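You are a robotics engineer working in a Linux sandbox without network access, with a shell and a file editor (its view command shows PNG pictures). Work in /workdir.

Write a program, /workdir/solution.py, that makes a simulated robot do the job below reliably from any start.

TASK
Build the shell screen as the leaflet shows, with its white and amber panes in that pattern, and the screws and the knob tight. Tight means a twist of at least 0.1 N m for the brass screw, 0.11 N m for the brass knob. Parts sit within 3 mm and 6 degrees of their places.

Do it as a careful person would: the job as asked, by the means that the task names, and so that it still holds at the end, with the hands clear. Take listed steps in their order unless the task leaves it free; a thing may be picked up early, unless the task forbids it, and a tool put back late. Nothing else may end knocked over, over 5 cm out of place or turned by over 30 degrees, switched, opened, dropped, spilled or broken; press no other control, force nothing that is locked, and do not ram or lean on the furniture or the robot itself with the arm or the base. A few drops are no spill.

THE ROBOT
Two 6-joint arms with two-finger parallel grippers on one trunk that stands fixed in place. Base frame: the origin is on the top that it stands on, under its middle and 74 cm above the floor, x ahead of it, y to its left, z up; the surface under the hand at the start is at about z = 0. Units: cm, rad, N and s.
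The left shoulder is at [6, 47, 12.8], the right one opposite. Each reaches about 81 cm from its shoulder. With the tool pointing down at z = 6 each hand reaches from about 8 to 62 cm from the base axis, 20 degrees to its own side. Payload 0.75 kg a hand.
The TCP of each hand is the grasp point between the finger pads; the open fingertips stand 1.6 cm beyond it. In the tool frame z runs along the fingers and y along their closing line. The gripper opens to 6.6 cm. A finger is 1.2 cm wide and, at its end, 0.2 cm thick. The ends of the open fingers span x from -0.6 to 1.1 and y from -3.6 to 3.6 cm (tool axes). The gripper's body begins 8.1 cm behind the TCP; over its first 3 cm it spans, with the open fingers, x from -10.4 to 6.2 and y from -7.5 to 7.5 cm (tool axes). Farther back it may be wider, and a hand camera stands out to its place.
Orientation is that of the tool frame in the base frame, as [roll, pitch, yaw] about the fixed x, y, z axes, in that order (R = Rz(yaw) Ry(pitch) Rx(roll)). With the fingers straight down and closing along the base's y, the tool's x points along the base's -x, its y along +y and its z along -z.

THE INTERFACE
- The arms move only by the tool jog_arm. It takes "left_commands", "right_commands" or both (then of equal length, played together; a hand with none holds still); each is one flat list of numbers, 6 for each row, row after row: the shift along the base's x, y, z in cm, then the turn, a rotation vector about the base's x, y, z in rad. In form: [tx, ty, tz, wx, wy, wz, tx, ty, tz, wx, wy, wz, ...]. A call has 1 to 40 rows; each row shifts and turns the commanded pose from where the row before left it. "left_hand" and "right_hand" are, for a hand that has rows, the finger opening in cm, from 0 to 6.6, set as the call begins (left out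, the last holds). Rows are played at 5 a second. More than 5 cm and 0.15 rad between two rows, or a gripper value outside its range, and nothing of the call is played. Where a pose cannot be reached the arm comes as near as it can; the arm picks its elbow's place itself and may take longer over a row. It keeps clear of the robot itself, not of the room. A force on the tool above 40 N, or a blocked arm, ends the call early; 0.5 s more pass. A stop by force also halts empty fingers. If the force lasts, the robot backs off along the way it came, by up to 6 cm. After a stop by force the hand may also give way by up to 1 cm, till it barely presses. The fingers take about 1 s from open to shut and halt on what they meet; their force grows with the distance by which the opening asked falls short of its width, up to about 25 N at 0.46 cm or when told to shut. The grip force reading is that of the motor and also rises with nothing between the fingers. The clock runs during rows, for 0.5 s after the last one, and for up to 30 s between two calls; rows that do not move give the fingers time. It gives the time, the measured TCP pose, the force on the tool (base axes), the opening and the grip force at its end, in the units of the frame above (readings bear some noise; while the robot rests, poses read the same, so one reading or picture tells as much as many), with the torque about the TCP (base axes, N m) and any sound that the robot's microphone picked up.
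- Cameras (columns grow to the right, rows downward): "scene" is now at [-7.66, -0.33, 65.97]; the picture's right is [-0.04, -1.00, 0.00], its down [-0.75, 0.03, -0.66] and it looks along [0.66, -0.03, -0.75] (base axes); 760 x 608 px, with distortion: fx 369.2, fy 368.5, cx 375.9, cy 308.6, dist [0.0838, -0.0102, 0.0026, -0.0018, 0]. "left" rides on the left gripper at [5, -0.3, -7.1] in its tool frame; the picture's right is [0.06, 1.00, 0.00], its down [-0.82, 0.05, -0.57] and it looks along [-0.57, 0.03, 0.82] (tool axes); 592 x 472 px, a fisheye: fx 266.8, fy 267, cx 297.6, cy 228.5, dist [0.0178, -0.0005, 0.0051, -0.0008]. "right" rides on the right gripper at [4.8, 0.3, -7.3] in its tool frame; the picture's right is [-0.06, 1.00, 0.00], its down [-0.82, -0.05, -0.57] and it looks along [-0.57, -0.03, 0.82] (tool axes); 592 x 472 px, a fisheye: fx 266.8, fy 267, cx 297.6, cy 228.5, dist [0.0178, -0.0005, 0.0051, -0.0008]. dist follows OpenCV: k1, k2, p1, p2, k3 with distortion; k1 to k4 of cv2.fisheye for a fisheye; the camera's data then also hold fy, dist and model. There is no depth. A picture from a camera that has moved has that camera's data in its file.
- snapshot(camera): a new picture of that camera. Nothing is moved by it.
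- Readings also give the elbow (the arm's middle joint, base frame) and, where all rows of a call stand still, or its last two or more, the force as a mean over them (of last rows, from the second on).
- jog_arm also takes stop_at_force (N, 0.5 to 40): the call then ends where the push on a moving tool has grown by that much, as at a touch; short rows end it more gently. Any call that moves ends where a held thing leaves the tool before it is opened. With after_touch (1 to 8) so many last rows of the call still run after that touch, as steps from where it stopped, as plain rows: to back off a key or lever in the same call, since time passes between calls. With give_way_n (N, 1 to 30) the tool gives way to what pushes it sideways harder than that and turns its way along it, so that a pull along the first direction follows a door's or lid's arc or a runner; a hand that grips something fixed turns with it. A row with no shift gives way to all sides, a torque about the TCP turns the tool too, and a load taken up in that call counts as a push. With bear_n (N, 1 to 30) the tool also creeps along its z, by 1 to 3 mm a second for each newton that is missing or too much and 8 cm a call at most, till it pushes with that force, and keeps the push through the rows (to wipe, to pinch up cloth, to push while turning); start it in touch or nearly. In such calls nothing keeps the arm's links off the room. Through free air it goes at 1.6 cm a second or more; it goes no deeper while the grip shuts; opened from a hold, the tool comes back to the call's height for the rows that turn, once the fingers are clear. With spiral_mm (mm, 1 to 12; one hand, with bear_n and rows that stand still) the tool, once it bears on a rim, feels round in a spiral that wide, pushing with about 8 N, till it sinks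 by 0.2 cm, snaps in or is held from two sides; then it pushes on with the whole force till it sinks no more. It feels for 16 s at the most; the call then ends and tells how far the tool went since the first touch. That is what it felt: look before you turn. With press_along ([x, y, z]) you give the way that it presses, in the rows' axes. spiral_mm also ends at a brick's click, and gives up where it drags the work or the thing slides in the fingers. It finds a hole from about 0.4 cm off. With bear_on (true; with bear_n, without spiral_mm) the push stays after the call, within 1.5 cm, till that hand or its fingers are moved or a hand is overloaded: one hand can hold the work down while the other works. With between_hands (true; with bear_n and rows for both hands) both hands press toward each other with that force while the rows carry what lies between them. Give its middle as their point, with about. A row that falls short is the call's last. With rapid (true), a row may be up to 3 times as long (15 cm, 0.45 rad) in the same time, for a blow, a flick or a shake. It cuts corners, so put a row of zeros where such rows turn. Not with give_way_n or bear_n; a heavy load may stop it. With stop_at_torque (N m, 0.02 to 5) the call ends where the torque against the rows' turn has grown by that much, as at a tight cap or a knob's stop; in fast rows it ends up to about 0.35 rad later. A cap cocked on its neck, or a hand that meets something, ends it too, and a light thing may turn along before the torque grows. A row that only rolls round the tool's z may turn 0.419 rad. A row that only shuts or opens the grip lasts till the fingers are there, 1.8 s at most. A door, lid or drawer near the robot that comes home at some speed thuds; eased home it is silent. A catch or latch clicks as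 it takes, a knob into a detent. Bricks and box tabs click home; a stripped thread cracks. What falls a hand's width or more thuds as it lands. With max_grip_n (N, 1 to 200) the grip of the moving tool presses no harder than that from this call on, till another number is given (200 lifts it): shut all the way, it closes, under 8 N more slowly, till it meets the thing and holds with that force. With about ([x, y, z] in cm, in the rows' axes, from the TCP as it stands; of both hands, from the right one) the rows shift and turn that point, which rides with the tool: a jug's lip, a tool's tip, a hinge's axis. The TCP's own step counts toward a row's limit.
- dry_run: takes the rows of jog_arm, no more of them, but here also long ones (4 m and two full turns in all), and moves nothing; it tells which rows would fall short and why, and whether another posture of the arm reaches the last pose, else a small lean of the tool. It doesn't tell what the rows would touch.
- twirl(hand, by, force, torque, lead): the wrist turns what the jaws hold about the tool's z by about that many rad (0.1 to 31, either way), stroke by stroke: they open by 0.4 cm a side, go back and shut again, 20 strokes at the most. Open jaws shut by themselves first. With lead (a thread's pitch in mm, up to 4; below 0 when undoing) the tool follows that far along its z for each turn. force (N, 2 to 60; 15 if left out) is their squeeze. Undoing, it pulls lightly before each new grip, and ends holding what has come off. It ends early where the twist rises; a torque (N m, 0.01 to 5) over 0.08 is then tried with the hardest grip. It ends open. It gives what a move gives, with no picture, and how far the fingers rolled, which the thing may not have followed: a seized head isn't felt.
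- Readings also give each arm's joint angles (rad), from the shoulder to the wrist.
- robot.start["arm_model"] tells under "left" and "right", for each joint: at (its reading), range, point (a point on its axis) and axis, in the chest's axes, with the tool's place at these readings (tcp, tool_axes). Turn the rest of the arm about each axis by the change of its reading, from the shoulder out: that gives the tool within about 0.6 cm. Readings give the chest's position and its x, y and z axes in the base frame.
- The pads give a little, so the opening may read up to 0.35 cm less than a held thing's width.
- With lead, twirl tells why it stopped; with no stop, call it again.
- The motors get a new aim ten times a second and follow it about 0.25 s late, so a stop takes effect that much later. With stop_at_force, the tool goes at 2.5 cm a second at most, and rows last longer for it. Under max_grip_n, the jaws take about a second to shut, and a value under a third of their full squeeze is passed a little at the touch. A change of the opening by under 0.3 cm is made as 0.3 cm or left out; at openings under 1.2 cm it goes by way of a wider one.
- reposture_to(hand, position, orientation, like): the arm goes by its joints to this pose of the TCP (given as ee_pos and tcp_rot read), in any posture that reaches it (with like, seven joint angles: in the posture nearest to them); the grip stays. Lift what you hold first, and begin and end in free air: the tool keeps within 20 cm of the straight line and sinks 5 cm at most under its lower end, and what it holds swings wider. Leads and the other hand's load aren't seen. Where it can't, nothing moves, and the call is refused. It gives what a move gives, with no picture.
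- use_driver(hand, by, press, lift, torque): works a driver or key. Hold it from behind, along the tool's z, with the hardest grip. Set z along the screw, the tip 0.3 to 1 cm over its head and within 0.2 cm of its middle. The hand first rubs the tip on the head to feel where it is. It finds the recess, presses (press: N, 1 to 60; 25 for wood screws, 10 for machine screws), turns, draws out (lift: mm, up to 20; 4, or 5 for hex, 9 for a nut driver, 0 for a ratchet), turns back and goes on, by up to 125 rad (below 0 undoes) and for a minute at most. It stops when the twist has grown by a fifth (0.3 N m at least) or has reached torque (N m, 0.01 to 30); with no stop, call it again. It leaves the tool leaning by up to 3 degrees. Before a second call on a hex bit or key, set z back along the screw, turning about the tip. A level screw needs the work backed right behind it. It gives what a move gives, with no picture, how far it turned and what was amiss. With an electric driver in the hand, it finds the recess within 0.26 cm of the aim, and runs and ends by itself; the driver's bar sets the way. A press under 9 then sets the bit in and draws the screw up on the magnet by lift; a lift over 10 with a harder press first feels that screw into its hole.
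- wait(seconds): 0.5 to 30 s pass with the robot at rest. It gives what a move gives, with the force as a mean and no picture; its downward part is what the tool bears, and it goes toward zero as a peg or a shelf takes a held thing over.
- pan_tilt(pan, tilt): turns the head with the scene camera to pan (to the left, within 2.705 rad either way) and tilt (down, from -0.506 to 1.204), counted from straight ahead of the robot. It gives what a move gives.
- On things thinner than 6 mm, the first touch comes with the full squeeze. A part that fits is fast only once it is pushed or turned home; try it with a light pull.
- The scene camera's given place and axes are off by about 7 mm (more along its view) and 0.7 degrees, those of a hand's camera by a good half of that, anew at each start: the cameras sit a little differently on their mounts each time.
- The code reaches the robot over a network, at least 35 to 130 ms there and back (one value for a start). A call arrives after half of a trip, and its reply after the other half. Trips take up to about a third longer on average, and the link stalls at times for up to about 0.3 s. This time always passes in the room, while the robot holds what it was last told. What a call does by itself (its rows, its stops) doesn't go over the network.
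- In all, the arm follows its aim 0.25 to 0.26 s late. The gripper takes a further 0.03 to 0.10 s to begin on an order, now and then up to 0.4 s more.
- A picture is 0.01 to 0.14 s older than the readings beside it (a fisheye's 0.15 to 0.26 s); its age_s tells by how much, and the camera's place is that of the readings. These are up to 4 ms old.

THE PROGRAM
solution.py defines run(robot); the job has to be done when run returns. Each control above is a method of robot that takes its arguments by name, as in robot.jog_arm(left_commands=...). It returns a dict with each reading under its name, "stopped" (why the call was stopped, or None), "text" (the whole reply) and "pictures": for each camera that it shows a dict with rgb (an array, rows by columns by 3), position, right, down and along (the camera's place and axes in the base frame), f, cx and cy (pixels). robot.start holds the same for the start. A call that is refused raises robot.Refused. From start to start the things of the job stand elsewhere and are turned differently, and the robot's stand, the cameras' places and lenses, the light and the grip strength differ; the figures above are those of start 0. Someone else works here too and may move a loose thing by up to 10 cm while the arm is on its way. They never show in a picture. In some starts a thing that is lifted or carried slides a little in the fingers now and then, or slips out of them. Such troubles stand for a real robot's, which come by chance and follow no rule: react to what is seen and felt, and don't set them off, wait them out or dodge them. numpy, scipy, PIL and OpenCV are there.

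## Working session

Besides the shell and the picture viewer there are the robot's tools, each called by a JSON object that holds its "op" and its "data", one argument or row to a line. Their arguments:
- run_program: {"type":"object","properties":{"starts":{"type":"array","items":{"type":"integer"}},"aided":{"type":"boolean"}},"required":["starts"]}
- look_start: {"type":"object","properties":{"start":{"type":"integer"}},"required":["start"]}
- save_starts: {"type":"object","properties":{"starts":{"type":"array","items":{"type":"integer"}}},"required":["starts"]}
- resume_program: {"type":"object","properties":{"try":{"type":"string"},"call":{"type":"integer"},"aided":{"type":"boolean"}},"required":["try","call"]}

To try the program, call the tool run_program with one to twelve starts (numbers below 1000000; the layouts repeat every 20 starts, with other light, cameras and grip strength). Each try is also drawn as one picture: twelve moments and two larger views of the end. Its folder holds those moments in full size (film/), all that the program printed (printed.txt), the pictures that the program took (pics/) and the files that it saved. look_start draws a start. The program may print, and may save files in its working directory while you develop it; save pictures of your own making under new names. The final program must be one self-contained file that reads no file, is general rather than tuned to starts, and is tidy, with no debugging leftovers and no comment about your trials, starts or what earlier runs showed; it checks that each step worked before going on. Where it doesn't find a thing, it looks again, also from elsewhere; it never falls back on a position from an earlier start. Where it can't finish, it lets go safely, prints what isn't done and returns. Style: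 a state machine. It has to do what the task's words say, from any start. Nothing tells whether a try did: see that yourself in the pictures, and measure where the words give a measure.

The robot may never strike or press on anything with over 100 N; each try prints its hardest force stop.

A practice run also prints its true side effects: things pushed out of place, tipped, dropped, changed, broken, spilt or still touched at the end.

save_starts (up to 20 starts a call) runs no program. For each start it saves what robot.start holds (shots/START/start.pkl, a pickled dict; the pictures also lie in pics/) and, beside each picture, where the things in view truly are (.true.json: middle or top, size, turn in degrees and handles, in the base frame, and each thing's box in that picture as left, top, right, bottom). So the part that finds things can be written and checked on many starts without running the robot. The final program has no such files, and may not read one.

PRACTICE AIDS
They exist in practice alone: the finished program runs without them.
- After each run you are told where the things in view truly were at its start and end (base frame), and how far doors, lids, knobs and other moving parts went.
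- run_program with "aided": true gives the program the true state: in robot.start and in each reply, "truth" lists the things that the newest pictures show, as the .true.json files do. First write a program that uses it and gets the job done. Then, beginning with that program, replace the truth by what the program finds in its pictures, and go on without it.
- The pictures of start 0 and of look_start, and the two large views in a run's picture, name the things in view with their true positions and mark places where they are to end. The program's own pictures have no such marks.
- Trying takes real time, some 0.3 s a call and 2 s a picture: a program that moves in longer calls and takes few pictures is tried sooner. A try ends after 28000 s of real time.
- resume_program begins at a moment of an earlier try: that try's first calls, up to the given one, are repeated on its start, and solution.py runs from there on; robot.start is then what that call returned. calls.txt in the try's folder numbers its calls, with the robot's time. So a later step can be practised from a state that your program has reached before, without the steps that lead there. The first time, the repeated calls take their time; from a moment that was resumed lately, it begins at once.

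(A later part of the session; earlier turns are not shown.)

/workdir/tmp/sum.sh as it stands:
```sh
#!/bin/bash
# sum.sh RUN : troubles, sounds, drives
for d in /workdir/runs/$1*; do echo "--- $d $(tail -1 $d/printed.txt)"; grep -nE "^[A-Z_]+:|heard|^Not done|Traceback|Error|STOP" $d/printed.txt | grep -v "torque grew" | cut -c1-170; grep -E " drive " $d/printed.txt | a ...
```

{"op": "run_program", "data": {
  "starts": [39,40,41,43,45,47]
}}

```text
start 39: the program ran to its end; ended at 1997 s after 893 calls; force stops 0; side effects: none; picture: runs/062_start39/film.png
truly, at the start (base frame, cm): screen frame middle [35.5, -7.0, 8.4], turned -21.0 degrees; white pane middle [21.8, 32.8, 3.4], turned -100.0 degrees; amber pane middle [33.6, 30.8, 3.4], turned -100.0 degrees; white pane middle [25.7, 32.1, 3.4], turned -100.0 degrees; amber pane middle [37.5, 30.1, 3.4], turned -100.0 degrees; white pane middle [29.7, 31.5, 3.4], turned -100.0 degrees; amber pane middle [41.5, 29.4, 3.4], turned -100.0 degrees; grooved post middle [23.8, 21.3, 8.3], turned -100.0 degrees; grooved post middle [35.7, 19.3, 8.3], turned -100.0 degrees; cross bar middle [35.6, -32.2, 1.2], turned -91.0 degrees; cross bar middle [30.8, -31.8, 1.2], turned -100.0 degrees; cross bar middle [26.0, -31.4, 1.2], turned -93.0 degrees; top rail middle [34.2, -25.3, 1.9], turned -5.0 degrees; brass screw middle [42.5, -39.0, 1.4], turned -95.0 degrees; brass screw middle [42.2, -42.5, 1.4], turned -95.0 degrees; brass knob middle [42.6, -32.8, 1.8], turned -95.0 degrees
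truly, at the end (base frame, cm): screen frame middle [22.8, -2.6, 8.4], turned -20.0 degrees; white pane middle [16.6, -0.3, 6.0], turned -21.0 degrees; amber pane middle [22.8, -2.6, 6.0], turned -20.0 degrees; white pane middle [29.1, -4.9, 6.0], turned -20.0 degrees; amber pane middle [29.1, -5.0, 13.6], turned -20.0 degrees; white pane middle [22.9, -2.7, 13.6], turned -20.0 degrees; amber pane middle [16.6, -0.3, 13.6], turned -20.0 degrees; grooved post middle [19.7, -1.5, 8.9], turned -20.0 degrees; grooved post middle [26.0, -3.8, 8.9], turned -20.0 degrees; cross bar middle [22.8, -2.7, 9.8], turned 160.0 degrees; cross bar middle [29.1, -5.0, 9.8], turned 160.0 degrees; cross bar middle [16.6, -0.4, 9.8], turned 160.0 degrees; top rail middle [22.9, -2.7, 17.6], turned -20.0 degrees; brass screw middle [32.7, -6.3, 17.2], turned 8.0 degrees; brass screw middle [12.9, 1.0, 17.2], turned 12.0 degrees; brass knob middle [22.9, -2.7, 19.2], turned -151.0 degrees
-0.2,-130.7) F [-5.2, -15.1, -0.3]
   #875 roll (2.85, 0.2) {'stop_at_torque': 0.14} -> False at 2.85 Tz 0.030 (22.95,-3.10,19.88|0.3,-0.3,-96.8) w 2.53 
   #876 grip (4.0600000000000005,) w 4.04 force 0.0
   #877 dip -0.40 (22.77,-3.07,20.42|0.2,0.3,-96.6) F [-3.3, -6.0, -4.7]
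   #878 roll (-2.85, 0.4) {} -> False at -2.85 Tz -0.036 (22.69,-3.11,20.31|-0.1,0.3,-130.2) w 4.04 []
   #879 fit 34 score 0.82 at (22.81,-2.98,-0.01|-0.1,0.0,-20.6) moved [0.02 0.01 0.01|-0.0 -0.0 -0.0] sd [0.02 0.01 0.02|0.0 0.1 0.0]
   #880 right -> (22.76,-3.01,20.11|0.0,-0.0,-130.3) err [0.04 -0.01 -0.17|-0.2 0.1 0.4] F [-0.7, -2.6, -2.9] w 4.04 
   #881 right -> (22.76,-3.01,20.11|0.0,-0.0,-130.3) err [-0.08 0.11 -0.09|-0.0 0.0 0.2] F [3.0, 6.6, 2.2] w 4.04 
   #882 right -> (22.76,-3.01,20.11|0.0,-0.0,-130.3) err [0.07 -0.02 0.04|0.1 -0.2 0.2] F [1.8, 1.6, 0.1] w 4.04 
   #883 right -> (22.76,-3.01,20.11|0.0,-0.0,-130.3) err [0.02 -0.02 0.05|-0.0 0.0 0.2] F [3.1, 7.5, 2.7] w 4.04 
   #884 grip (0,) w 2.53 force 26.7
   #885 dip 0.60 (22.89,-3.09,20.10|0.1,-0.0,-130.2) F [-1.6, -4.1, -0.4]
   #886 jog_arm STOP stopped in row 15 (right hand): the torque grew by the amount asked; the commanded pose is now the measured on 
   #886 roll (2.85, 0.2) {'stop_at_torque': 0.14} -> True at -0.10 Tz -0.169 (22.94,-3.07,20.09|-0.2,-0.2,71.9) w 2.48 
   #887 jog_arm STOP stopped in row 3 (right hand): the torque grew by the amount asked; the commanded pose is now the measured one 
   #887 roll (2.85, 0.1) {'stop_at_torque': 0.14} -> True at -0.07 Tz -0.090 (22.94,-3.11,20.09|-0.2,-0.1,70.1) w 2.48 
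   #888 grip (4.0600000000000005,) w 4.06 force 0.0
   #889 dip -0.40 (22.95,-3.10,20.14|-0.3,-0.2,70.6) F [1.4, 2.3, 1.2]
   #890 right -> (22.95,-3.10,23.14|-0.3,-0.2,70.6) err [0.03 -0.06 0.09|0.3 -0.0 -0.1] F [0.5, 2.4, 0.6] w 4.06 
== #890 t=1987 CHECK step 17 knob frame (22.80,-2.97,-0.02|-0.1,0.0,-20.6)
   #891 right -> (22.93,-2.95,23.41|-0.1,0.0,-20.6) err [-0.03 -0.04 0.06|0.3 -0.1 0.6] F [3.2, 6.8, 2.8] w 4.06 
   #892 fit 34 score 0.89 at (22.81,-2.88,-0.04|-0.0,0.1,-20.6) moved [-0.02 0.09 -0.02|0.1 0.0 -0.0] sd [0.05 0.01 0.02|0.0 0.1 0.0]
   #892 fit KNOB score 1.00 at (22.94,-3.00,17.76|-0.1,-0.1,-20.6) moved [0.13 -0.00 -0.05|0.0 -0.2 0.0] sd [0.03 0.01 0.07|0.5 1.1 0.6]
   #893 right -> (22.00,-31.00,26.00|0.0,-0.0,34.4) err [0.13 0.01 0.03|0.3 -0.4 0.4] F [-0.4, 0.6, -2.0] w 4.06 
== #893 t=1997 FINISH step 18 knob frame (22.79,-2.99,-0.02|-0.1,0.0,-20.6)
calls 893 real 3479

start 40: the program ran to its end; ended at 1853 s after 865 calls; force stops 0; side effects: none; picture: runs/062_start40/film.png
truly, at the start (base frame, cm): screen frame middle [34.3, 2.7, 8.4], turned -4.0 degrees; white pane middle [24.2, 33.4, 3.4], turned -100.0 degrees; amber pane middle [36.1, 31.3, 3.4], turned -100.0 degrees; white pane middle [28.2, 32.7, 3.4], turned -100.0 degrees; amber pane middle [40.0, 30.6, 3.4], turned -100.0 degrees; white pane middle [32.1, 32.0, 3.4], turned -100.0 degrees; amber pane middle [43.9, 29.9, 3.4], turned -100.0 degrees; grooved post middle [26.2, 21.9, 8.3], turned -100.0 degrees; grooved post middle [38.0, 19.8, 8.3], turned -100.0 degrees; cross bar middle [35.1, -28.7, 1.2], turned -94.0 degrees; cross bar middle [30.3, -28.1, 1.2], turned -103.0 degrees; cross bar middle [25.6, -27.4, 1.2], turned -96.0 degrees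; top rail middle [34.0, -21.7, 1.9], turned -8.0 degrees; brass screw middle [41.7, -35.8, 1.4], turned -98.0 degrees; brass screw middle [41.3, -39.3, 1.4], turned -98.0 degrees; brass knob middle [42.0, -29.6, 1.8], turned -98.0 degrees
truly, at the end (base frame, cm): screen frame middle [23.5, -3.5, 8.4], turned -13.0 degrees; white pane middle [23.6, -3.5, 13.6], turned -13.0 degrees; amber pane middle [30.0, -5.1, 13.6], turned -14.0 degrees; white pane middle [17.1, -2.0, 6.0], turned -13.0 degrees; amber pane middle [17.1, -2.0, 13.6], turned -13.0 degrees; white pane middle [30.1, -5.1, 6.0], turned -13.0 degrees; amber pane middle [23.6, -3.5, 6.0], turned -13.0 degrees; grooved post middle [20.3, -2.8, 8.9], turned -13.0 degrees; grooved post middle [26.8, -4.3, 8.9], turned -13.0 degrees; cross bar middle [30.1, -5.1, 9.8], turned 167.0 degrees; cross bar middle [23.6, -3.5, 9.8], turned 167.0 degrees; cross bar middle [17.1, -2.0, 9.8], turned 167.0 degrees; top rail middle [23.6, -3.5, 17.6], turned -13.0 degrees; brass screw middle [13.3, -1.1, 17.2], turned 16.0 degrees; brass screw middle [33.8, -5.9, 17.2], turned 35.0 degrees; brass knob middle [23.6, -3.5, 19.2], turned -137.0 degrees
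0.5,0.0,-94.3) w 2.46 
   #847 grip (4.0600000000000005,) w 4.06 force 0.1
   #848 dip -0.40 (23.55,-3.56,20.39|0.2,0.4,-94.3) F [0.3, -0.5, -1.7]
   #849 roll (-2.85, 0.4) {} -> False at -2.84 Tz -0.040 (23.55,-3.55,20.58|-0.4,0.4,-128.5) w 4.06 []
   #850 fit 34 score 0.79 at (23.71,-3.42,-0.00|-0.1,-0.0,-13.5) moved [0.00 0.01 -0.01|-0.0 0.0 0.0] sd [0.01 0.01 0.02|0.0 0.1 0.0]
   #851 right -> (23.65,-3.45,20.14|0.0,-0.0,-128.5) err [-0.08 -0.06 0.06|-0.0 0.1 0.2] F [-0.1, 1.8, 0.3] w 4.06 
   #852 right -> (23.65,-3.45,20.14|0.0,-0.0,-128.5) err [0.00 -0.05 0.11|-0.1 -0.2 0.2] F [-3.5, -9.5, -6.4] w 4.06 
   #853 right -> (23.65,-3.45,20.14|0.0,-0.0,-128.5) err [-0.03 0.10 0.12|0.4 -0.1 -0.1] F [-0.6, -1.2, -1.8] w 4.06 
   #854 right -> (23.65,-3.45,20.14|0.0,-0.0,-128.5) err [-0.01 -0.06 0.11|0.0 -0.0 -0.0] F [0.8, 1.5, 1.0] w 4.06 
   #855 right -> (23.65,-3.45,20.14|0.0,-0.0,-128.5) err [0.03 -0.04 0.19|0.0 -0.0 -0.0] F [-2.8, -9.6, -5.7] w 4.06 
   #856 grip (0,) w 2.5 force 27.9
   #857 dip 0.60 (23.62,-3.45,20.37|-0.1,0.2,-128.5) F [-0.5, 0.1, 4.8]
   #858 jog_arm STOP stopped in row 12 (right hand): the torque grew by the amount asked; the commanded pose is now the measured on 
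   #858 roll (2.85, 0.2) {'stop_at_torque': 0.14} -> True at -0.71 Tz -0.141 (23.71,-3.25,20.30|-0.5,-0.7,109.4) w 2.53 
   #859 jog_arm STOP stopped in row 3 (right hand): the torque grew by the amount asked; the commanded pose is now the measured one 
   #859 roll (2.85, 0.1) {'stop_at_torque': 0.14} -> True at -0.68 Tz -0.159 (23.73,-3.28,20.30|-0.4,-0.7,107.3) w 2.53 
   #860 grip (4.0600000000000005,) w 4.03 force 0.1
   #861 dip -0.40 (23.76,-3.29,20.34|-0.7,-0.8,108.2) F [4.5, 10.1, 4.6]
   #862 right -> (23.76,-3.29,23.34|-0.7,-0.8,108.2) err [-0.10 -0.15 -0.18|-0.1 0.1 -0.2] F [-3.2, -7.5, -5.4] w 4.03 
== #862 t=1842 CHECK step 17 knob frame (23.73,-3.42,0.01|-0.1,-0.1,-13.5)
   #863 right -> (23.81,-3.39,23.44|-0.1,-0.1,-13.5) err [-0.02 0.14 -0.05|0.4 0.0 1.0] F [3.6, 10.1, 5.2] w 4.03 
   #864 fit 34 score 0.89 at (23.74,-3.28,0.00|-0.1,-0.0,-13.5) moved [-0.02 0.14 -0.01|0.0 0.0 0.1] sd [0.04 0.01 0.02|0.0 0.1 0.0]
   #864 fit KNOB score 1.00 at (23.74,-3.28,17.82|-0.1,-0.1,-13.5) moved [-0.01 -0.01 -0.02|0.0 -0.0 0.0] sd [0.06 0.02 0.11|0.5 1.1 0.6]
   #865 right -> (22.00,-31.00,26.00|0.0,-0.0,34.4) err [0.20 -0.02 0.08|0.3 -0.2 0.4] F [2.4, 2.8, 1.2] w 4.03 
== #865 t=1853 FINISH step 18 knob frame (23.75,-3.32,0.01|-0.1,-0.1,-13.5)
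calls 865 real 3249

start 41: the program ran to its end; ended at 2086 s after 998 calls; force stops 0; side effects: none; picture: runs/062_start41/film.png
truly, at the start (base frame, cm): screen frame middle [34.3, 2.0, 8.4], turned -22.0 degrees; white pane middle [23.6, 31.7, 3.4], turned -95.0 degrees; amber pane middle [35.6, 30.7, 3.4], turned -95.0 degrees; white pane middle [27.6, 31.4, 3.4], turned -95.0 degrees; amber pane middle [39.6, 30.4, 3.4], turned -95.0 degrees; white pane middle [31.6, 31.0, 3.4], turned -95.0 degrees; amber pane middle [43.6, 30.1, 3.4], turned -95.0 degrees; grooved post middle [26.7, 20.4, 8.3], turned -95.0 degrees; grooved post middle [38.7, 19.4, 8.3], turned -95.0 degrees; cross bar middle [35.7, -27.7, 1.2], turned -94.0 degrees; cross bar middle [31.0, -27.0, 1.2], turned -103.0 degrees; cross bar middle [26.2, -26.3, 1.2], turned -96.0 degrees; top rail middle [34.7, -20.6, 1.9], turned -8.0 degrees; brass screw middle [42.2, -34.9, 1.4], turned -98.0 degrees; brass screw middle [41.7, -38.3, 1.4], turned -98.0 degrees; brass knob middle [42.6, -28.7, 1.8], turned -98.0 degrees
truly, at the end (base frame, cm): screen frame middle [23.0, -2.9, 8.4], turned -20.0 degrees; white pane middle [29.3, -5.1, 6.0], turned -20.0 degrees; amber pane middle [29.3, -5.1, 13.6], turned -20.0 degrees; white pane middle [16.8, -0.6, 6.0], turned -19.0 degrees; amber pane middle [16.8, -0.6, 13.6], turned -20.0 degrees; white pane middle [23.0, -2.9, 13.6], turned -20.0 degrees; amber pane middle [23.0, -2.9, 6.0], turned -20.0 degrees; grooved post middle [19.9, -1.7, 8.9], turned -20.0 degrees; grooved post middle [26.2, -4.0, 8.9], turned -20.0 degrees; cross bar middle [16.8, -0.6, 9.8], turned 161.0 degrees; cross bar middle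 [29.3, -5.1, 9.8], turned 159.0 degrees; cross bar middle [23.0, -2.8, 9.8], turned 160.0 degrees; top rail middle [23.1, -2.8, 17.6], turned -20.0 degrees; brass screw middle [13.1, 0.7, 17.2], turned -1.0 degrees; brass screw middle [33.0, -6.5, 17.2], turned 34.0 degrees; brass knob middle [23.1, -2.8, 19.2], turned -146.0 degrees
; the commanded pose is now the measured one 
   #979 roll (2.85, 0.1) {'stop_at_torque': 0.14} -> False at -0.18 Tz -0.027 (23.33,-2.70,20.34|0.1,0.2,79.8) w 0.0 
   #980 grip (4.0600000000000005,) w 4.0 force 0.0
   #981 dip -0.40 (23.41,-2.60,20.64|-0.1,-0.6,80.2) F [2.0, 7.2, 3.7]
   #982 roll (-2.85, 0.4) {} -> False at -2.84 Tz -0.004 (23.38,-2.57,20.45|-0.1,0.6,-127.7) w 4.0 []
   #983 fit 34 score 0.79 at (23.09,-2.44,0.02|-0.0,0.0,-17.0) moved [-0.04 -0.02 0.02|-0.0 0.0 0.0] sd [0.02 0.01 0.02|0.0 0.1 0.0]
   #984 right -> (23.05,-2.50,20.13|0.0,-0.0,-127.7) err [-0.01 0.16 0.10|0.7 -0.3 0.3] F [-0.8, -0.2, 0.0] w 4.0 
   #985 right -> (23.05,-2.50,20.13|0.0,-0.0,-127.7) err [0.10 0.04 -0.23|-0.1 -0.2 -0.0] F [1.5, 1.2, -0.1] w 4.0 
   #986 right -> (23.05,-2.50,20.13|0.0,-0.0,-127.7) err [0.07 0.04 0.13|0.4 -0.3 0.3] F [3.5, 6.9, 3.5] w 4.0 
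   #987 right -> (23.05,-2.50,20.13|0.0,-0.0,-127.7) err [0.03 0.01 0.08|0.2 -0.2 0.2] F [-0.7, -2.2, -1.7] w 4.0 
   #988 grip (0,) w 2.47 force 33.9
   #989 dip 0.60 (23.12,-2.55,20.14|0.1,0.2,-127.6) F [3.5, 7.0, 11.1]
   #990 jog_arm STOP stopped in row 3 (right hand): the torque grew by the amount asked; the commanded pose is now the measured one 
   #990 roll (2.85, 0.2) {'stop_at_torque': 0.14} -> True at -2.76 Tz -0.153 (23.26,-2.48,20.13|-0.1,0.6,-131.9) w 2.48 
   #991 jog_arm STOP stopped in row 3 (right hand): the torque grew by the amount asked; the commanded pose is now the measured one 
   #991 roll (2.85, 0.1) {'stop_at_torque': 0.14} -> True at -2.73 Tz -0.260 (23.36,-2.48,20.08|-0.1,0.5,-134.2) w 2.41 
   #992 grip (4.0600000000000005,) w 4.1 force 0.1
   #993 dip -0.40 (23.35,-2.52,20.22|-0.1,0.7,-133.4) F [0.0, -3.0, -2.9]
   #994 right -> (23.35,-2.52,23.22|-0.1,0.7,-133.4) err [-0.10 -0.11 0.17|-0.2 0.0 0.1] F [-3.3, -8.0, -5.9] w 4.1 
== #994 t=2070 CHECK step 17 knob frame (23.10,-2.42,0.00|-0.0,0.0,-17.0)
   #996 right -> (23.21,-2.44,23.43|-0.0,0.0,-17.0) err [0.01 0.03 -0.09|0.4 -0.5 1.0] F [1.9, 6.0, 2.3] w 4.1 
   #997 fit 34 score 0.89 at (22.92,-2.77,-0.02|0.1,0.1,-19.6) moved [-0.08 -0.39 -0.02|0.1 0.1 -2.6] sd [0.04 0.01 0.02|0.0 0.1 0.1]
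   #997 fit KNOB score 1.00 at (22.94,-2.85,17.71|-0.0,0.0,-19.5) moved [0.00 -0.00 -0.12|-0.0 -0.0 0.0] sd [0.07 0.02 0.13|0.6 1.1 0.6]
   #998 right -> (22.00,-31.00,26.00|0.0,-0.0,34.4) err [0.05 -0.00 0.11|0.4 -0.7 0.5] F [0.6, 1.8, 1.1] w 4.1 
== #998 t=2086 FINISH step 18 knob frame (22.93,-2.85,0.00|-0.0,0.0,-19.5)
calls 998 real 3555

start 43: the program ran to its end; ended at 2099 s after 952 calls; force stops 0; side effects: none; picture: runs/062_start43/film.png
truly, at the start (base frame, cm): screen frame middle [32.9, -2.7, 8.4], turned 91.0 degrees; white pane middle [22.2, 29.7, 3.4], turned -87.0 degrees; amber pane middle [34.2, 30.4, 3.4], turned -87.0 degrees; white pane middle [26.2, 29.9, 3.4], turned -87.0 degrees; amber pane middle [38.2, 30.6, 3.4], turned -87.0 degrees; white pane middle [30.2, 30.2, 3.4], turned -87.0 degrees; amber pane middle [42.2, 30.9, 3.4], turned -87.0 degrees; grooved post middle [26.9, 18.9, 8.3], turned -87.0 degrees; grooved post middle [38.9, 19.6, 8.3], turned -87.0 degrees; cross bar middle [34.6, -29.5, 1.2], turned -90.0 degrees; cross bar middle [29.8, -29.2, 1.2], turned -99.0 degrees; cross bar middle [25.0, -28.8, 1.2], turned -92.0 degrees; top rail middle [33.1, -22.6, 1.9], turned -4.0 degrees; brass screw middle [41.6, -36.2, 1.4], turned -94.0 degrees; brass screw middle [41.4, -39.7, 1.4], turned -94.0 degrees; brass knob middle [41.6, -30.0, 1.8], turned -94.0 degrees
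truly, at the end (base frame, cm): screen frame middle [23.4, -3.1, 8.4], turned 165.0 degrees; white pane middle [17.0, -1.5, 6.0], turned -14.0 degrees; amber pane middle [29.9, -4.9, 13.6], turned -14.0 degrees; white pane middle [23.5, -3.1, 13.6], turned -15.0 degrees; amber pane middle [17.0, -1.5, 13.6], turned -15.0 degrees; white pane middle [29.9, -4.8, 6.0], turned -15.0 degrees; amber pane middle [23.5, -3.1, 6.0], turned -15.0 degrees; grooved post middle [20.2, -2.3, 8.9], turned -15.0 degrees; grooved post middle [26.7, -4.0, 8.9], turned -15.0 degrees; cross bar middle [29.9, -4.9, 9.8], turned 166.0 degrees; cross bar middle [17.0, -1.5, 9.8], turned 165.0 degrees; cross bar middle [23.5, -3.1, 9.8], turned 166.0 degrees; top rail middle [23.5, -3.2, 17.6], turned -15.0 degrees; brass screw middle [33.6, -5.8, 17.2], turned 31.0 degrees; brass screw middle [13.2, -0.5, 17.2], turned 22.0 degrees; brass knob middle [23.5, -3.2, 19.2], turned -150.0 degrees
|0.0 -0.1 0.1] F [-4.3, -8.8, -6.5] w 4.1 
   #933 right -> (23.40,-3.21,20.13|0.0,-0.0,-133.8) err [-0.03 0.01 0.08|0.1 0.1 -0.0] F [-1.3, -2.2, -1.9] w 4.1 
   #934 grip (0,) w 2.53 force 26.1
   #935 dip 0.60 (23.48,-3.28,20.24|0.1,-0.1,-134.0) F [-2.5, -4.8, -0.2]
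   #936 roll (2.85, 0.2) {'stop_at_torque': 0.14} -> False at 2.84 Tz 0.061 (23.53,-3.30,20.12|0.4,0.0,-99.7) w 2.53 
   #937 grip (4.0600000000000005,) w 4.03 force 0.0
   #938 dip -0.40 (23.47,-3.27,20.40|0.4,0.4,-99.9) F [2.8, 5.2, 1.9]
   #939 roll (-2.85, 0.4) {} -> False at -2.85 Tz -0.029 (23.45,-3.34,20.35|-0.1,0.3,-133.6) w 4.03 []
   #940 fit 34 score 0.79 at (23.45,-3.09,-0.00|0.1,0.0,-14.2) moved [-0.02 0.01 -0.01|0.0 0.0 -0.0] sd [0.02 0.01 0.02|0.0 0.1 0.0]
   #941 right -> (23.38,-3.20,20.13|0.0,-0.0,-133.6) err [0.11 -0.06 0.02|0.0 -0.2 0.1] F [-4.2, -9.4, -6.5] w 4.03 
   #942 right -> (23.38,-3.20,20.13|0.0,-0.0,-133.6) err [0.06 -0.04 -0.02|-0.2 0.0 0.1] F [-3.3, -7.6, -5.4] w 4.03 
   #943 grip (0,) w 2.53 force 26.3
   #944 dip 0.60 (23.49,-3.25,20.12|0.2,-0.3,-133.6) F [-3.8, -11.4, 0.1]
   #945 jog_arm STOP stopped in row 15 (right hand): the torque grew by the amount asked; the commanded pose is now the measured on 
   #945 roll (2.85, 0.2) {'stop_at_torque': 0.14} -> True at -0.25 Tz -0.218 (23.62,-3.00,19.92|-0.0,-0.4,77.7) w 2.5 
   #946 jog_arm STOP stopped in row 3 (right hand): the torque grew by the amount asked; the commanded pose is now the measured one 
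   #946 roll (2.85, 0.1) {'stop_at_torque': 0.14} -> True at -0.20 Tz -0.192 (23.63,-3.00,19.92|0.0,-0.4,74.5) w 2.5 
   #947 grip (4.0600000000000005,) w 4.06 force 0.1
   #948 dip -0.40 (23.61,-2.99,19.96|0.1,-0.5,75.0) F [3.8, 10.1, 3.7]
   #949 right -> (23.61,-2.99,22.96|0.1,-0.5,75.0) err [-0.09 -0.22 0.12|0.1 0.0 -0.0] F [-4.5, -10.7, -8.3] w 4.06 
== #949 t=2089 CHECK step 17 knob frame (23.45,-3.10,0.00|0.1,0.0,-14.3)
   #950 right -> (23.55,-3.16,23.43|0.1,0.0,-14.3) err [-0.04 -0.02 0.04|0.1 0.1 0.7] F [-3.6, -7.5, -6.6] w 4.06 
   #951 fit 34 score 0.90 at (23.49,-3.21,-0.02|-0.0,0.0,-14.3) moved [0.07 -0.10 -0.03|-0.1 -0.0 -0.0] sd [0.04 0.01 0.02|0.0 0.1 0.0]
   #951 fit KNOB score 1.00 at (23.50,-3.18,17.79|0.1,0.0,-14.3) moved [0.01 0.01 -0.04|-0.0 -0.0 -0.0] sd [0.05 0.01 0.09|0.5 1.1 0.6]
   #952 right -> (22.00,-31.00,26.00|0.0,-0.0,34.4) err [0.08 -0.01 0.01|0.1 -0.2 0.1] F [2.1, 1.9, 1.8] w 4.06 
== #952 t=2099 FINISH step 18 knob frame (23.49,-3.15,0.00|0.1,0.0,-14.3)
calls 952 real 3698

start 45: the program ran to its end; ended at 2683 s after 1226 calls; force stops 0; side effects: none; picture: runs/062_start45/film.png
truly, at the start (base frame, cm): screen frame middle [33.2, 1.4, 8.4], turned 2.0 degrees; white pane middle [23.3, 27.6, 3.4], turned -87.0 degrees; amber pane middle [35.3, 28.2, 3.4], turned -87.0 degrees; white pane middle [27.3, 27.8, 3.4], turned -87.0 degrees; amber pane middle [39.3, 28.4, 3.4], turned -87.0 degrees; white pane middle [31.3, 28.0, 3.4], turned -87.0 degrees; amber pane middle [43.3, 28.6, 3.4], turned -87.0 degrees; grooved post middle [27.8, 16.8, 8.3], turned -87.0 degrees; grooved post middle [39.8, 17.4, 8.3], turned -87.0 degrees; cross bar middle [36.0, -24.7, 1.2], turned -89.0 degrees; cross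 bar middle [31.2, -24.4, 1.2], turned -98.0 degrees; cross bar middle [26.4, -24.2, 1.2], turned -91.0 degrees; top rail middle [34.4, -17.8, 1.9], turned -3.0 degrees; brass screw middle [43.1, -31.3, 1.4], turned -93.0 degrees; brass screw middle [42.9, -34.8, 1.4], turned -93.0 degrees; brass knob middle [43.0, -25.1, 1.8], turned -93.0 degrees
truly, at the end (base frame, cm): screen frame middle [23.1, -3.2, 8.4], turned -15.0 degrees; white pane middle [23.2, -3.2, 13.6], turned -15.0 degrees; amber pane middle [29.6, -4.9, 13.6], turned -16.0 degrees; white pane middle [29.6, -4.9, 6.0], turned -15.0 degrees; amber pane middle [16.7, -1.4, 13.6], turned -14.0 degrees; white pane middle [16.7, -1.5, 6.0], turned -15.0 degrees; amber pane middle [23.1, -3.2, 6.0], turned -15.0 degrees; grooved post middle [19.9, -2.3, 8.9], turned -15.0 degrees; grooved post middle [26.4, -4.0, 8.9], turned -15.0 degrees; cross bar middle [23.2, -3.2, 9.8], turned 165.0 degrees; cross bar middle [16.7, -1.4, 9.8], turned 166.0 degrees; cross bar middle [29.6, -4.9, 9.8], turned 165.0 degrees; top rail middle [23.2, -3.1, 17.6], turned -15.0 degrees; brass screw middle [33.3, -5.9, 17.2], turned 22.0 degrees; brass screw middle [12.9, -0.5, 17.2], turned 37.0 degrees; brass knob middle [23.2, -3.1, 19.2], turned -146.0 degrees
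.4,-92.6) w 2.5 
   #1208 grip (4.0600000000000005,) w 4.1 force 0.0
   #1209 dip -0.40 (23.15,-3.04,20.13|0.3,0.1,-92.6) F [4.9, 12.3, 6.1]
   #1210 roll (-2.85, 0.4) {} -> False at -2.85 Tz -0.040 (23.07,-3.09,20.23|-0.1,0.0,-126.0) w 4.1 []
   #1211 fit 34 score 0.75 at (23.24,-2.99,-0.01|-0.1,-0.0,-15.8) moved [-0.02 -0.02 -0.00|-0.0 -0.0 0.0] sd [0.01 0.01 0.01|0.0 0.1 0.0]
   #1212 right -> (23.17,-3.03,20.13|0.0,-0.0,-126.1) err [-0.04 -0.02 0.21|0.2 -0.2 0.1] F [0.4, 0.9, 0.8] w 4.1 
   #1213 right -> (23.17,-3.03,20.13|0.0,-0.0,-126.1) err [-0.09 -0.01 0.09|-0.1 0.1 -0.2] F [-4.7, -9.5, -6.2] w 4.1 
   #1214 right -> (23.17,-3.03,20.13|0.0,-0.0,-126.1) err [-0.07 0.02 0.21|0.1 -0.1 -0.2] F [-3.3, -11.9, -4.8] w 4.1 
   #1215 right -> (23.17,-3.03,20.13|0.0,-0.0,-126.1) err [-0.07 0.04 0.23|0.2 0.0 -0.3] F [0.6, 2.6, 2.6] w 4.1 
   #1216 right -> (23.17,-3.03,20.13|0.0,-0.0,-126.1) err [-0.00 0.10 0.12|0.3 -0.1 -0.3] F [1.4, 4.5, 1.9] w 4.1 
   #1217 grip (0,) w 2.52 force 27.3
   #1218 dip 0.60 (23.25,-3.04,20.24|0.1,0.2,-126.3) F [-2.7, -5.5, -0.8]
   #1219 jog_arm STOP stopped in row 14 (right hand): the torque grew by the amount asked; the commanded pose is now the measured on 
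   #1219 roll (2.85, 0.2) {'stop_at_torque': 0.14} -> True at -0.41 Tz -0.179 (23.26,-2.96,20.02|-0.1,-1.0,94.3) w 2.54 
   #1220 jog_arm STOP stopped in row 4 (right hand): the torque grew by the amount asked; the commanded pose is now the measured one 
   #1220 roll (2.85, 0.1) {'stop_at_torque': 0.14} -> True at -0.17 Tz -0.180 (23.27,-2.96,20.03|0.1,-1.0,80.1) w 2.47 
   #1221 grip (4.0600000000000005,) w 4.06 force 0.0
   #1222 dip -0.40 (23.23,-3.00,20.21|0.1,-1.2,80.9) F [0.0, 1.6, -0.7]
   #1223 right -> (23.23,-3.00,23.21|0.1,-1.2,80.9) err [-0.06 -0.28 0.12|-0.2 -0.1 0.0] F [-3.9, -11.4, -7.7] w 4.06 
== #1223 t=2673 CHECK step 17 knob frame (23.23,-2.96,-0.00|-0.0,0.0,-15.8)
   #1224 right -> (23.33,-2.97,23.43|-0.0,0.0,-15.8) err [0.06 0.20 -0.28|0.5 0.2 0.9] F [6.4, 14.1, 7.3] w 4.06 
   #1225 fit 34 score 0.89 at (23.26,-2.89,-0.04|0.1,0.0,-14.4) moved [0.02 0.08 -0.03|0.1 0.0 1.4] sd [0.04 0.01 0.02|0.0 0.1 0.1]
   #1225 fit KNOB score 0.97 at (23.26,-2.97,17.69|-0.0,0.0,-14.5) moved [0.01 -0.00 -0.13|0.0 0.0 0.0] sd [0.07 0.02 0.13|0.6 1.1 0.6]
   #1226 right -> (22.00,-31.00,26.00|0.0,-0.0,34.4) err [0.02 -0.11 0.08|0.3 -0.2 0.5] F [-0.5, 0.7, -1.9] w 4.06 
== #1226 t=2683 FINISH step 18 knob frame (23.25,-2.98,-0.00|-0.0,0.0,-14.5)
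calls 1226 real 4640

start 47: the program ran to its end; ended at 1151 s after 518 calls; force stops 0; side effects: none; picture: runs/062_start47/film.png
truly, at the start (base frame, cm): screen frame middle [41.2, -2.1, 8.4], turned 105.0 degrees; white pane middle [23.8, 31.6, 3.4], turned -91.0 degrees; amber pane middle [35.8, 31.5, 3.4], turned -91.0 degrees; white pane middle [27.8, 31.5, 3.4], turned -91.0 degrees; amber pane middle [39.8, 31.4, 3.4], turned -91.0 degrees; white pane middle [31.8, 31.5, 3.4], turned -91.0 degrees; amber pane middle [43.8, 31.4, 3.4], turned -91.0 degrees; grooved post middle [27.7, 20.5, 8.3], turned -91.0 degrees; grooved post middle [39.7, 20.4, 8.3], turned -91.0 degrees; cross bar middle [35.2, -30.7, 1.2], turned -83.0 degrees; cross bar middle [30.4, -30.9, 1.2], turned -92.0 degrees; cross bar middle [25.6, -31.2, 1.2], turned -85.0 degrees; top rail middle [32.8, -24.0, 1.9], turned 3.0 degrees; brass screw middle [43.0, -36.5, 1.4], turned -87.0 degrees; brass screw middle [43.2, -40.0, 1.4], turned -87.0 degrees; brass knob middle [42.2, -30.3, 1.8], turned -87.0 degrees
truly, at the end (base frame, cm): screen frame middle [24.3, 1.6, 8.4], turned -157.0 degrees; white pane middle [30.5, 4.2, 6.0], turned 24.0 degrees; amber pane middle [35.8, 31.5, 3.4], turned -91.0 degrees; white pane middle [18.1, -1.0, 6.0], turned 23.0 degrees; amber pane middle [18.1, -1.0, 13.6], turned 23.0 degrees; white pane middle [24.2, 1.6, 13.6], turned 22.0 degrees; amber pane middle [24.3, 1.6, 6.0], turned 22.0 degrees; grooved post middle [21.2, 0.3, 8.9], turned 23.0 degrees; grooved post middle [27.4, 2.9, 8.9], turned 21.0 degrees; cross bar middle [30.5, 4.2, 9.8], turned -156.0 degrees; cross bar middle [18.1, -1.0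, 9.8], turned -158.0 degrees; cross bar middle [24.3, 1.5, 9.8], turned -158.0 degrees; top rail middle [32.8, -24.0, 1.9], turned 3.0 degrees; brass screw middle [43.0, -36.5, 1.4], turned -87.0 degrees; brass screw middle [43.2, -40.0, 1.4], turned -87.0 degrees; brass knob middle [42.2, -30.3, 1.8], turned -87.0 degrees
0,26.00|0.0,-0.0,34.4) err [0.03 -0.10 0.14|-0.0 -0.5 -0.2] F [3.0, 2.0, 2.0] w 1.5 
== #503 t=1109 SEARCH step 9 white pane frame (23.34,2.35,0.00|-0.0,-0.0,18.9)
   #505 right -> (35.48,-4.38,23.00|0.0,-0.0,63.1) err [-0.10 -0.14 0.11|-0.4 0.1 0.1] F [-3.6, -4.5, -3.2] w 6.61 
   #507 right -> (28.33,-2.99,23.00|0.0,-0.0,63.1) err [0.02 0.04 -0.16|0.0 -0.0 0.1] F [-1.1, -1.2, -1.2] w 6.61 
   #509 right -> (23.00,1.96,23.00|0.0,-0.0,63.1) err [-0.05 0.08 -0.10|-0.0 0.3 0.1] F [5.3, 14.8, 6.6] w 6.61 
   #506 fit 1 score 0.23 at (28.05,5.09,4.58|-40.1,-28.6,-36.8) moved [-0.01 0.03 0.09|-1.1 -1.4 0.4] sd [0.24 0.23 0.18|2.4 3.4 3.6]
   #508 fit 1 score 0.45 at (27.99,5.18,4.61|-40.1,-29.1,-37.6) moved [-0.08 -0.03 0.08|-0.4 0.1 -0.9] sd [0.16 0.21 0.19|1.7 3.3 2.4]
   #510 fit 1 score 0.23 at (27.97,5.09,4.55|-40.8,-30.4,-36.7) moved [0.01 -0.02 -0.11|-0.3 -1.5 -0.3] sd [0.15 0.21 0.13|1.6 1.5 2.2]
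   #506 fit 1 score 0.70 at (30.41,4.63,3.23|5.8,-0.1,20.3) moved [0.04 -0.03 -0.00|-0.4 0.5 -0.9] sd [0.25 0.14 0.23|0.9 2.9 3.5]
   #508 fit 1 score 0.78 at (30.43,4.61,3.27|5.9,0.3,20.7) moved [0.01 -0.02 0.04|0.0 0.4 0.3] sd [0.21 0.07 0.27|0.4 2.1 1.1]
   #510 fit 1 score 0.38 at (30.41,4.64,3.21|5.8,0.5,20.9) moved [-0.00 0.03 -0.07|-0.1 0.2 0.2] sd [0.21 0.06 0.24|0.4 2.0 1.0]
== #510 t=1120 DRAG step 9 white pane frame (23.34,2.35,0.00|-0.0,-0.0,18.9)
   #511 right -> (31.90,-0.08,14.20|29.8,-0.0,18.9) err [0.19 0.07 0.05|0.2 -0.0 0.2] F [0.6, 0.9, -0.4] w 0.0 
   #512 right -> (30.93,2.76,11.20|29.8,-0.0,18.9) err [-0.02 0.04 -0.11|-0.0 0.1 0.2] F [3.0, 3.3, 0.2] w 0.0 
   #514 bear_down (30.93,2.76,11.20|29.8,-0.0,18.9) .. (32.66,-2.29,11.41|-0.0,-0.0,18.9) at (32.81,-1.80,7.19|2.2,-1.2,20.4) w 0.0 F [2.9, 2.9, 15.4]
   #515 right -> (32.81,-1.80,11.19|2.2,-1.2,20.4) err [-0.45 -0.79 -2.52|-3.1 1.3 -0.3] F [-4.8, -8.5, -3.9] w 0.0 
DRAG: the white pane lay where the hand has no room
== #515 t=1141 GIVE_UP step 9 white pane frame (23.34,2.35,0.00|-0.0,-0.0,18.9)
   #516 grip (6.6,) w 6.61 force 0.0
   #517 grip (1.5,) w 1.5 force 0.0
   #518 right -> (22.00,-31.00,26.00|0.0,-0.0,34.4) err [-0.10 -0.09 0.20|0.1 -0.5 -0.2] F [0.5, 1.5, 2.5] w 1.5 
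== #518 t=1151 FINISH step 9 white pane frame (23.34,2.35,0.00|-0.0,-0.0,18.9)
Not done: fit the white pane, fit the amber pane, fit the top rail, fit the screw, fit the screw, tighten a screw with the screwdriver, tighten a screw with the screwdriver, put back the screwdriver, fit the knob
calls 518 real 1569
```

```bash
cd /workdir; tmp/sum.sh 062; grep -n "^== .*step 9" runs/062_start47/printed.txt | head -30
```

```text
--- /workdir/runs/062_start39 calls 893 real 3479
#728:True #730:True #749:False #764:False #776:True #778:True 
--- /workdir/runs/062_start40 calls 865 real 3249
#732:True #734:True #746:True #748:True 
--- /workdir/runs/062_start41 calls 998 real 3555
1313:FASTEN: something is under the right hand
1364:   #979 jog_arm STOP stopped in row 5 (right hand): the held thing left the tool; the commanded pose is now the measured one 
#807:False #824:True #826:True #852:True #854:True 
--- /workdir/runs/062_start43 calls 952 real 3698
1146:TIGHTEN: the screwdriver has tilted in the fingers
#725:True #727:True #747:False #759:False #815:True #817:True 
--- /workdir/runs/062_start45 calls 1226 real 4640
92:   #61 jog_arm STOP stopped in row 7 (left hand): the held thing left the tool; the commanded pose is now the measured one 
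94:GRASP: the left arm was stopped: stopped in row 7 (left hand): the held thing left the tool; the commanded pose is now the measured one
1030:FASTEN: something is under the right hand
1044:FASTEN: the fingers missed the screw
1065:   #732 jog_arm STOP stopped in row 27 (right hand): the held thing left the tool; the commanded pose is now the measured one 
1325:TIGHTEN: the screwdriver has tilted in the fingers
1390:TIGHTEN: the screwdriver has tilted in the fingers
1497:TIGHTEN: the screwdriver has tilted in the fingers
#815:False #827:False #841:False #854:False #869:False #885:True #887:True #905:False #916:False #957:False #1017:False #1035:True #1037:False #1082:True #1084:True 
--- /workdir/runs/062_start47 calls 518 real 1569
635:CHECK: the white pane is not in its seat
655:DRAG: the white pane lay where the hand has no room
675:DRAG: the white pane lay where the hand has no room
695:DRAG: the white pane lay where the hand has no room
715:DRAG: the white pane lay where the hand has no room
735:DRAG: the white pane lay where the hand has no room
755:DRAG: the white pane lay where the hand has no room
775:DRAG: the white pane lay where the hand has no room
795:DRAG: the white pane lay where the hand has no room
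801:Not done: fit the white pane, fit the amber pane, fit the top rail, fit the screw, fit the screw, tighten a screw with the screwdriver, tighten a screw with the screw

581:== #352 t=734 PARK step 9 white pane frame (22.81,2.97,-0.00|0.0,-0.0,15.0)
582:== #352 t=734 FIND step 9 white pane frame (22.81,2.97,-0.00|0.0,-0.0,15.0)
586:== #356 t=741 GRASP step 9 white pane frame (22.81,2.97,-0.00|0.0,-0.0,15.0)
597:== #364 t=754 CARRY step 9 white pane frame (22.81,2.97,-0.00|0.0,-0.0,15.0)
606:== #368 t=766 INSERT step 9 white pane frame (22.79,2.94,-0.00|0.1,-0.0,14.9)
625:== #381 t=787 CHECK step 9 white pane frame (22.75,2.90,-0.00|0.1,-0.0,14.9)
636:== #387 t=796 RECOVER step 9 white pane frame (22.77,2.96,-0.00|0.1,-0.0,14.9)
640:== #391 t=806 SEARCH step 9 white pane frame (22.77,2.92,0.00|0.0,-0.0,14.8)
650:== #398 t=816 DRAG step 9 white pane frame (22.77,2.92,0.00|0.0,-0.0,14.8)
656:== #403 t=838 RECOVER step 9 white pane frame (22.77,2.92,0.00|0.0,-0.0,14.8)
660:== #407 t=848 SEARCH step 9 white pane frame (23.09,2.58,0.00|-0.0,-0.0,17.1)
670:== #414 t=859 DRAG step 9 white pane frame (23.09,2.58,0.00|-0.0,-0.0,17.1)
676:== #419 t=882 RECOVER step 9 white pane frame (23.09,2.58,0.00|-0.0,-0.0,17.1)
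680:== #423 t=892 SEARCH step 9 white pane frame (23.15,2.53,0.00|-0.0,-0.0,17.6)
690:== #430 t=903 DRAG step 9 white pane frame (23.15,2.53,0.00|-0.0,-0.0,17.6)
696:== #435 t=925 RECOVER step 9 white pane frame (23.15,2.53,0.00|-0.0,-0.0,17.6)
700:== #439 t=935 SEARCH step 9 white pane frame (23.16,2.53,0.00|-0.0,-0.0,17.6)
710:== #446 t=946 DRAG step 9 white pane frame (23.16,2.53,0.00|-0.0,-0.0,17.6)
716:== #451 t=968 RECOVER step 9 white pane frame (23.16,2.53,0.00|-0.0,-0.0,17.6)
720:== #455 t=978 SEARCH step 9 white pane frame (23.16,2.53,0.00|-0.0,-0.0,17.6)
730:== #462 t=989 DRAG step 9 white pane frame (23.16,2.53,0.00|-0.0,-0.0,17.6)
736:== #467 t=1011 RECOVER step 9 white pane frame (23.16,2.53,0.00|-0.0,-0.0,17.6)
740:== #471 t=1022 SEARCH step 9 white pane frame (23.18,2.51,0.00|-0.0,-0.0,17.7)
750:== #478 t=1033 DRAG step 9 white pane frame (23.18,2.51,0.00|-0.0,-0.0,17.7)
756:== #483 t=1055 RECOVER step 9 white pane frame (23.18,2.51,0.00|-0.0,-0.0,17.7)
760:== #487 t=1065 SEARCH step 9 white pane frame (23.35,2.35,0.00|-0.0,-0.0,18.9)
770:== #494 t=1076 DRAG step 9 white pane frame (23.35,2.35,0.00|-0.0,-0.0,18.9)
776:== #499 t=1098 RECOVER step 9 white pane frame (23.35,2.35,0.00|-0.0,-0.0,18.9)
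780:== #503 t=1109 SEARCH step 9 white pane frame (23.34,2.35,0.00|-0.0,-0.0,18.9)
790:== #510 t=1120 DRAG step 9 white pane frame (23.34,2.35,0.00|-0.0,-0.0,18.9)
```

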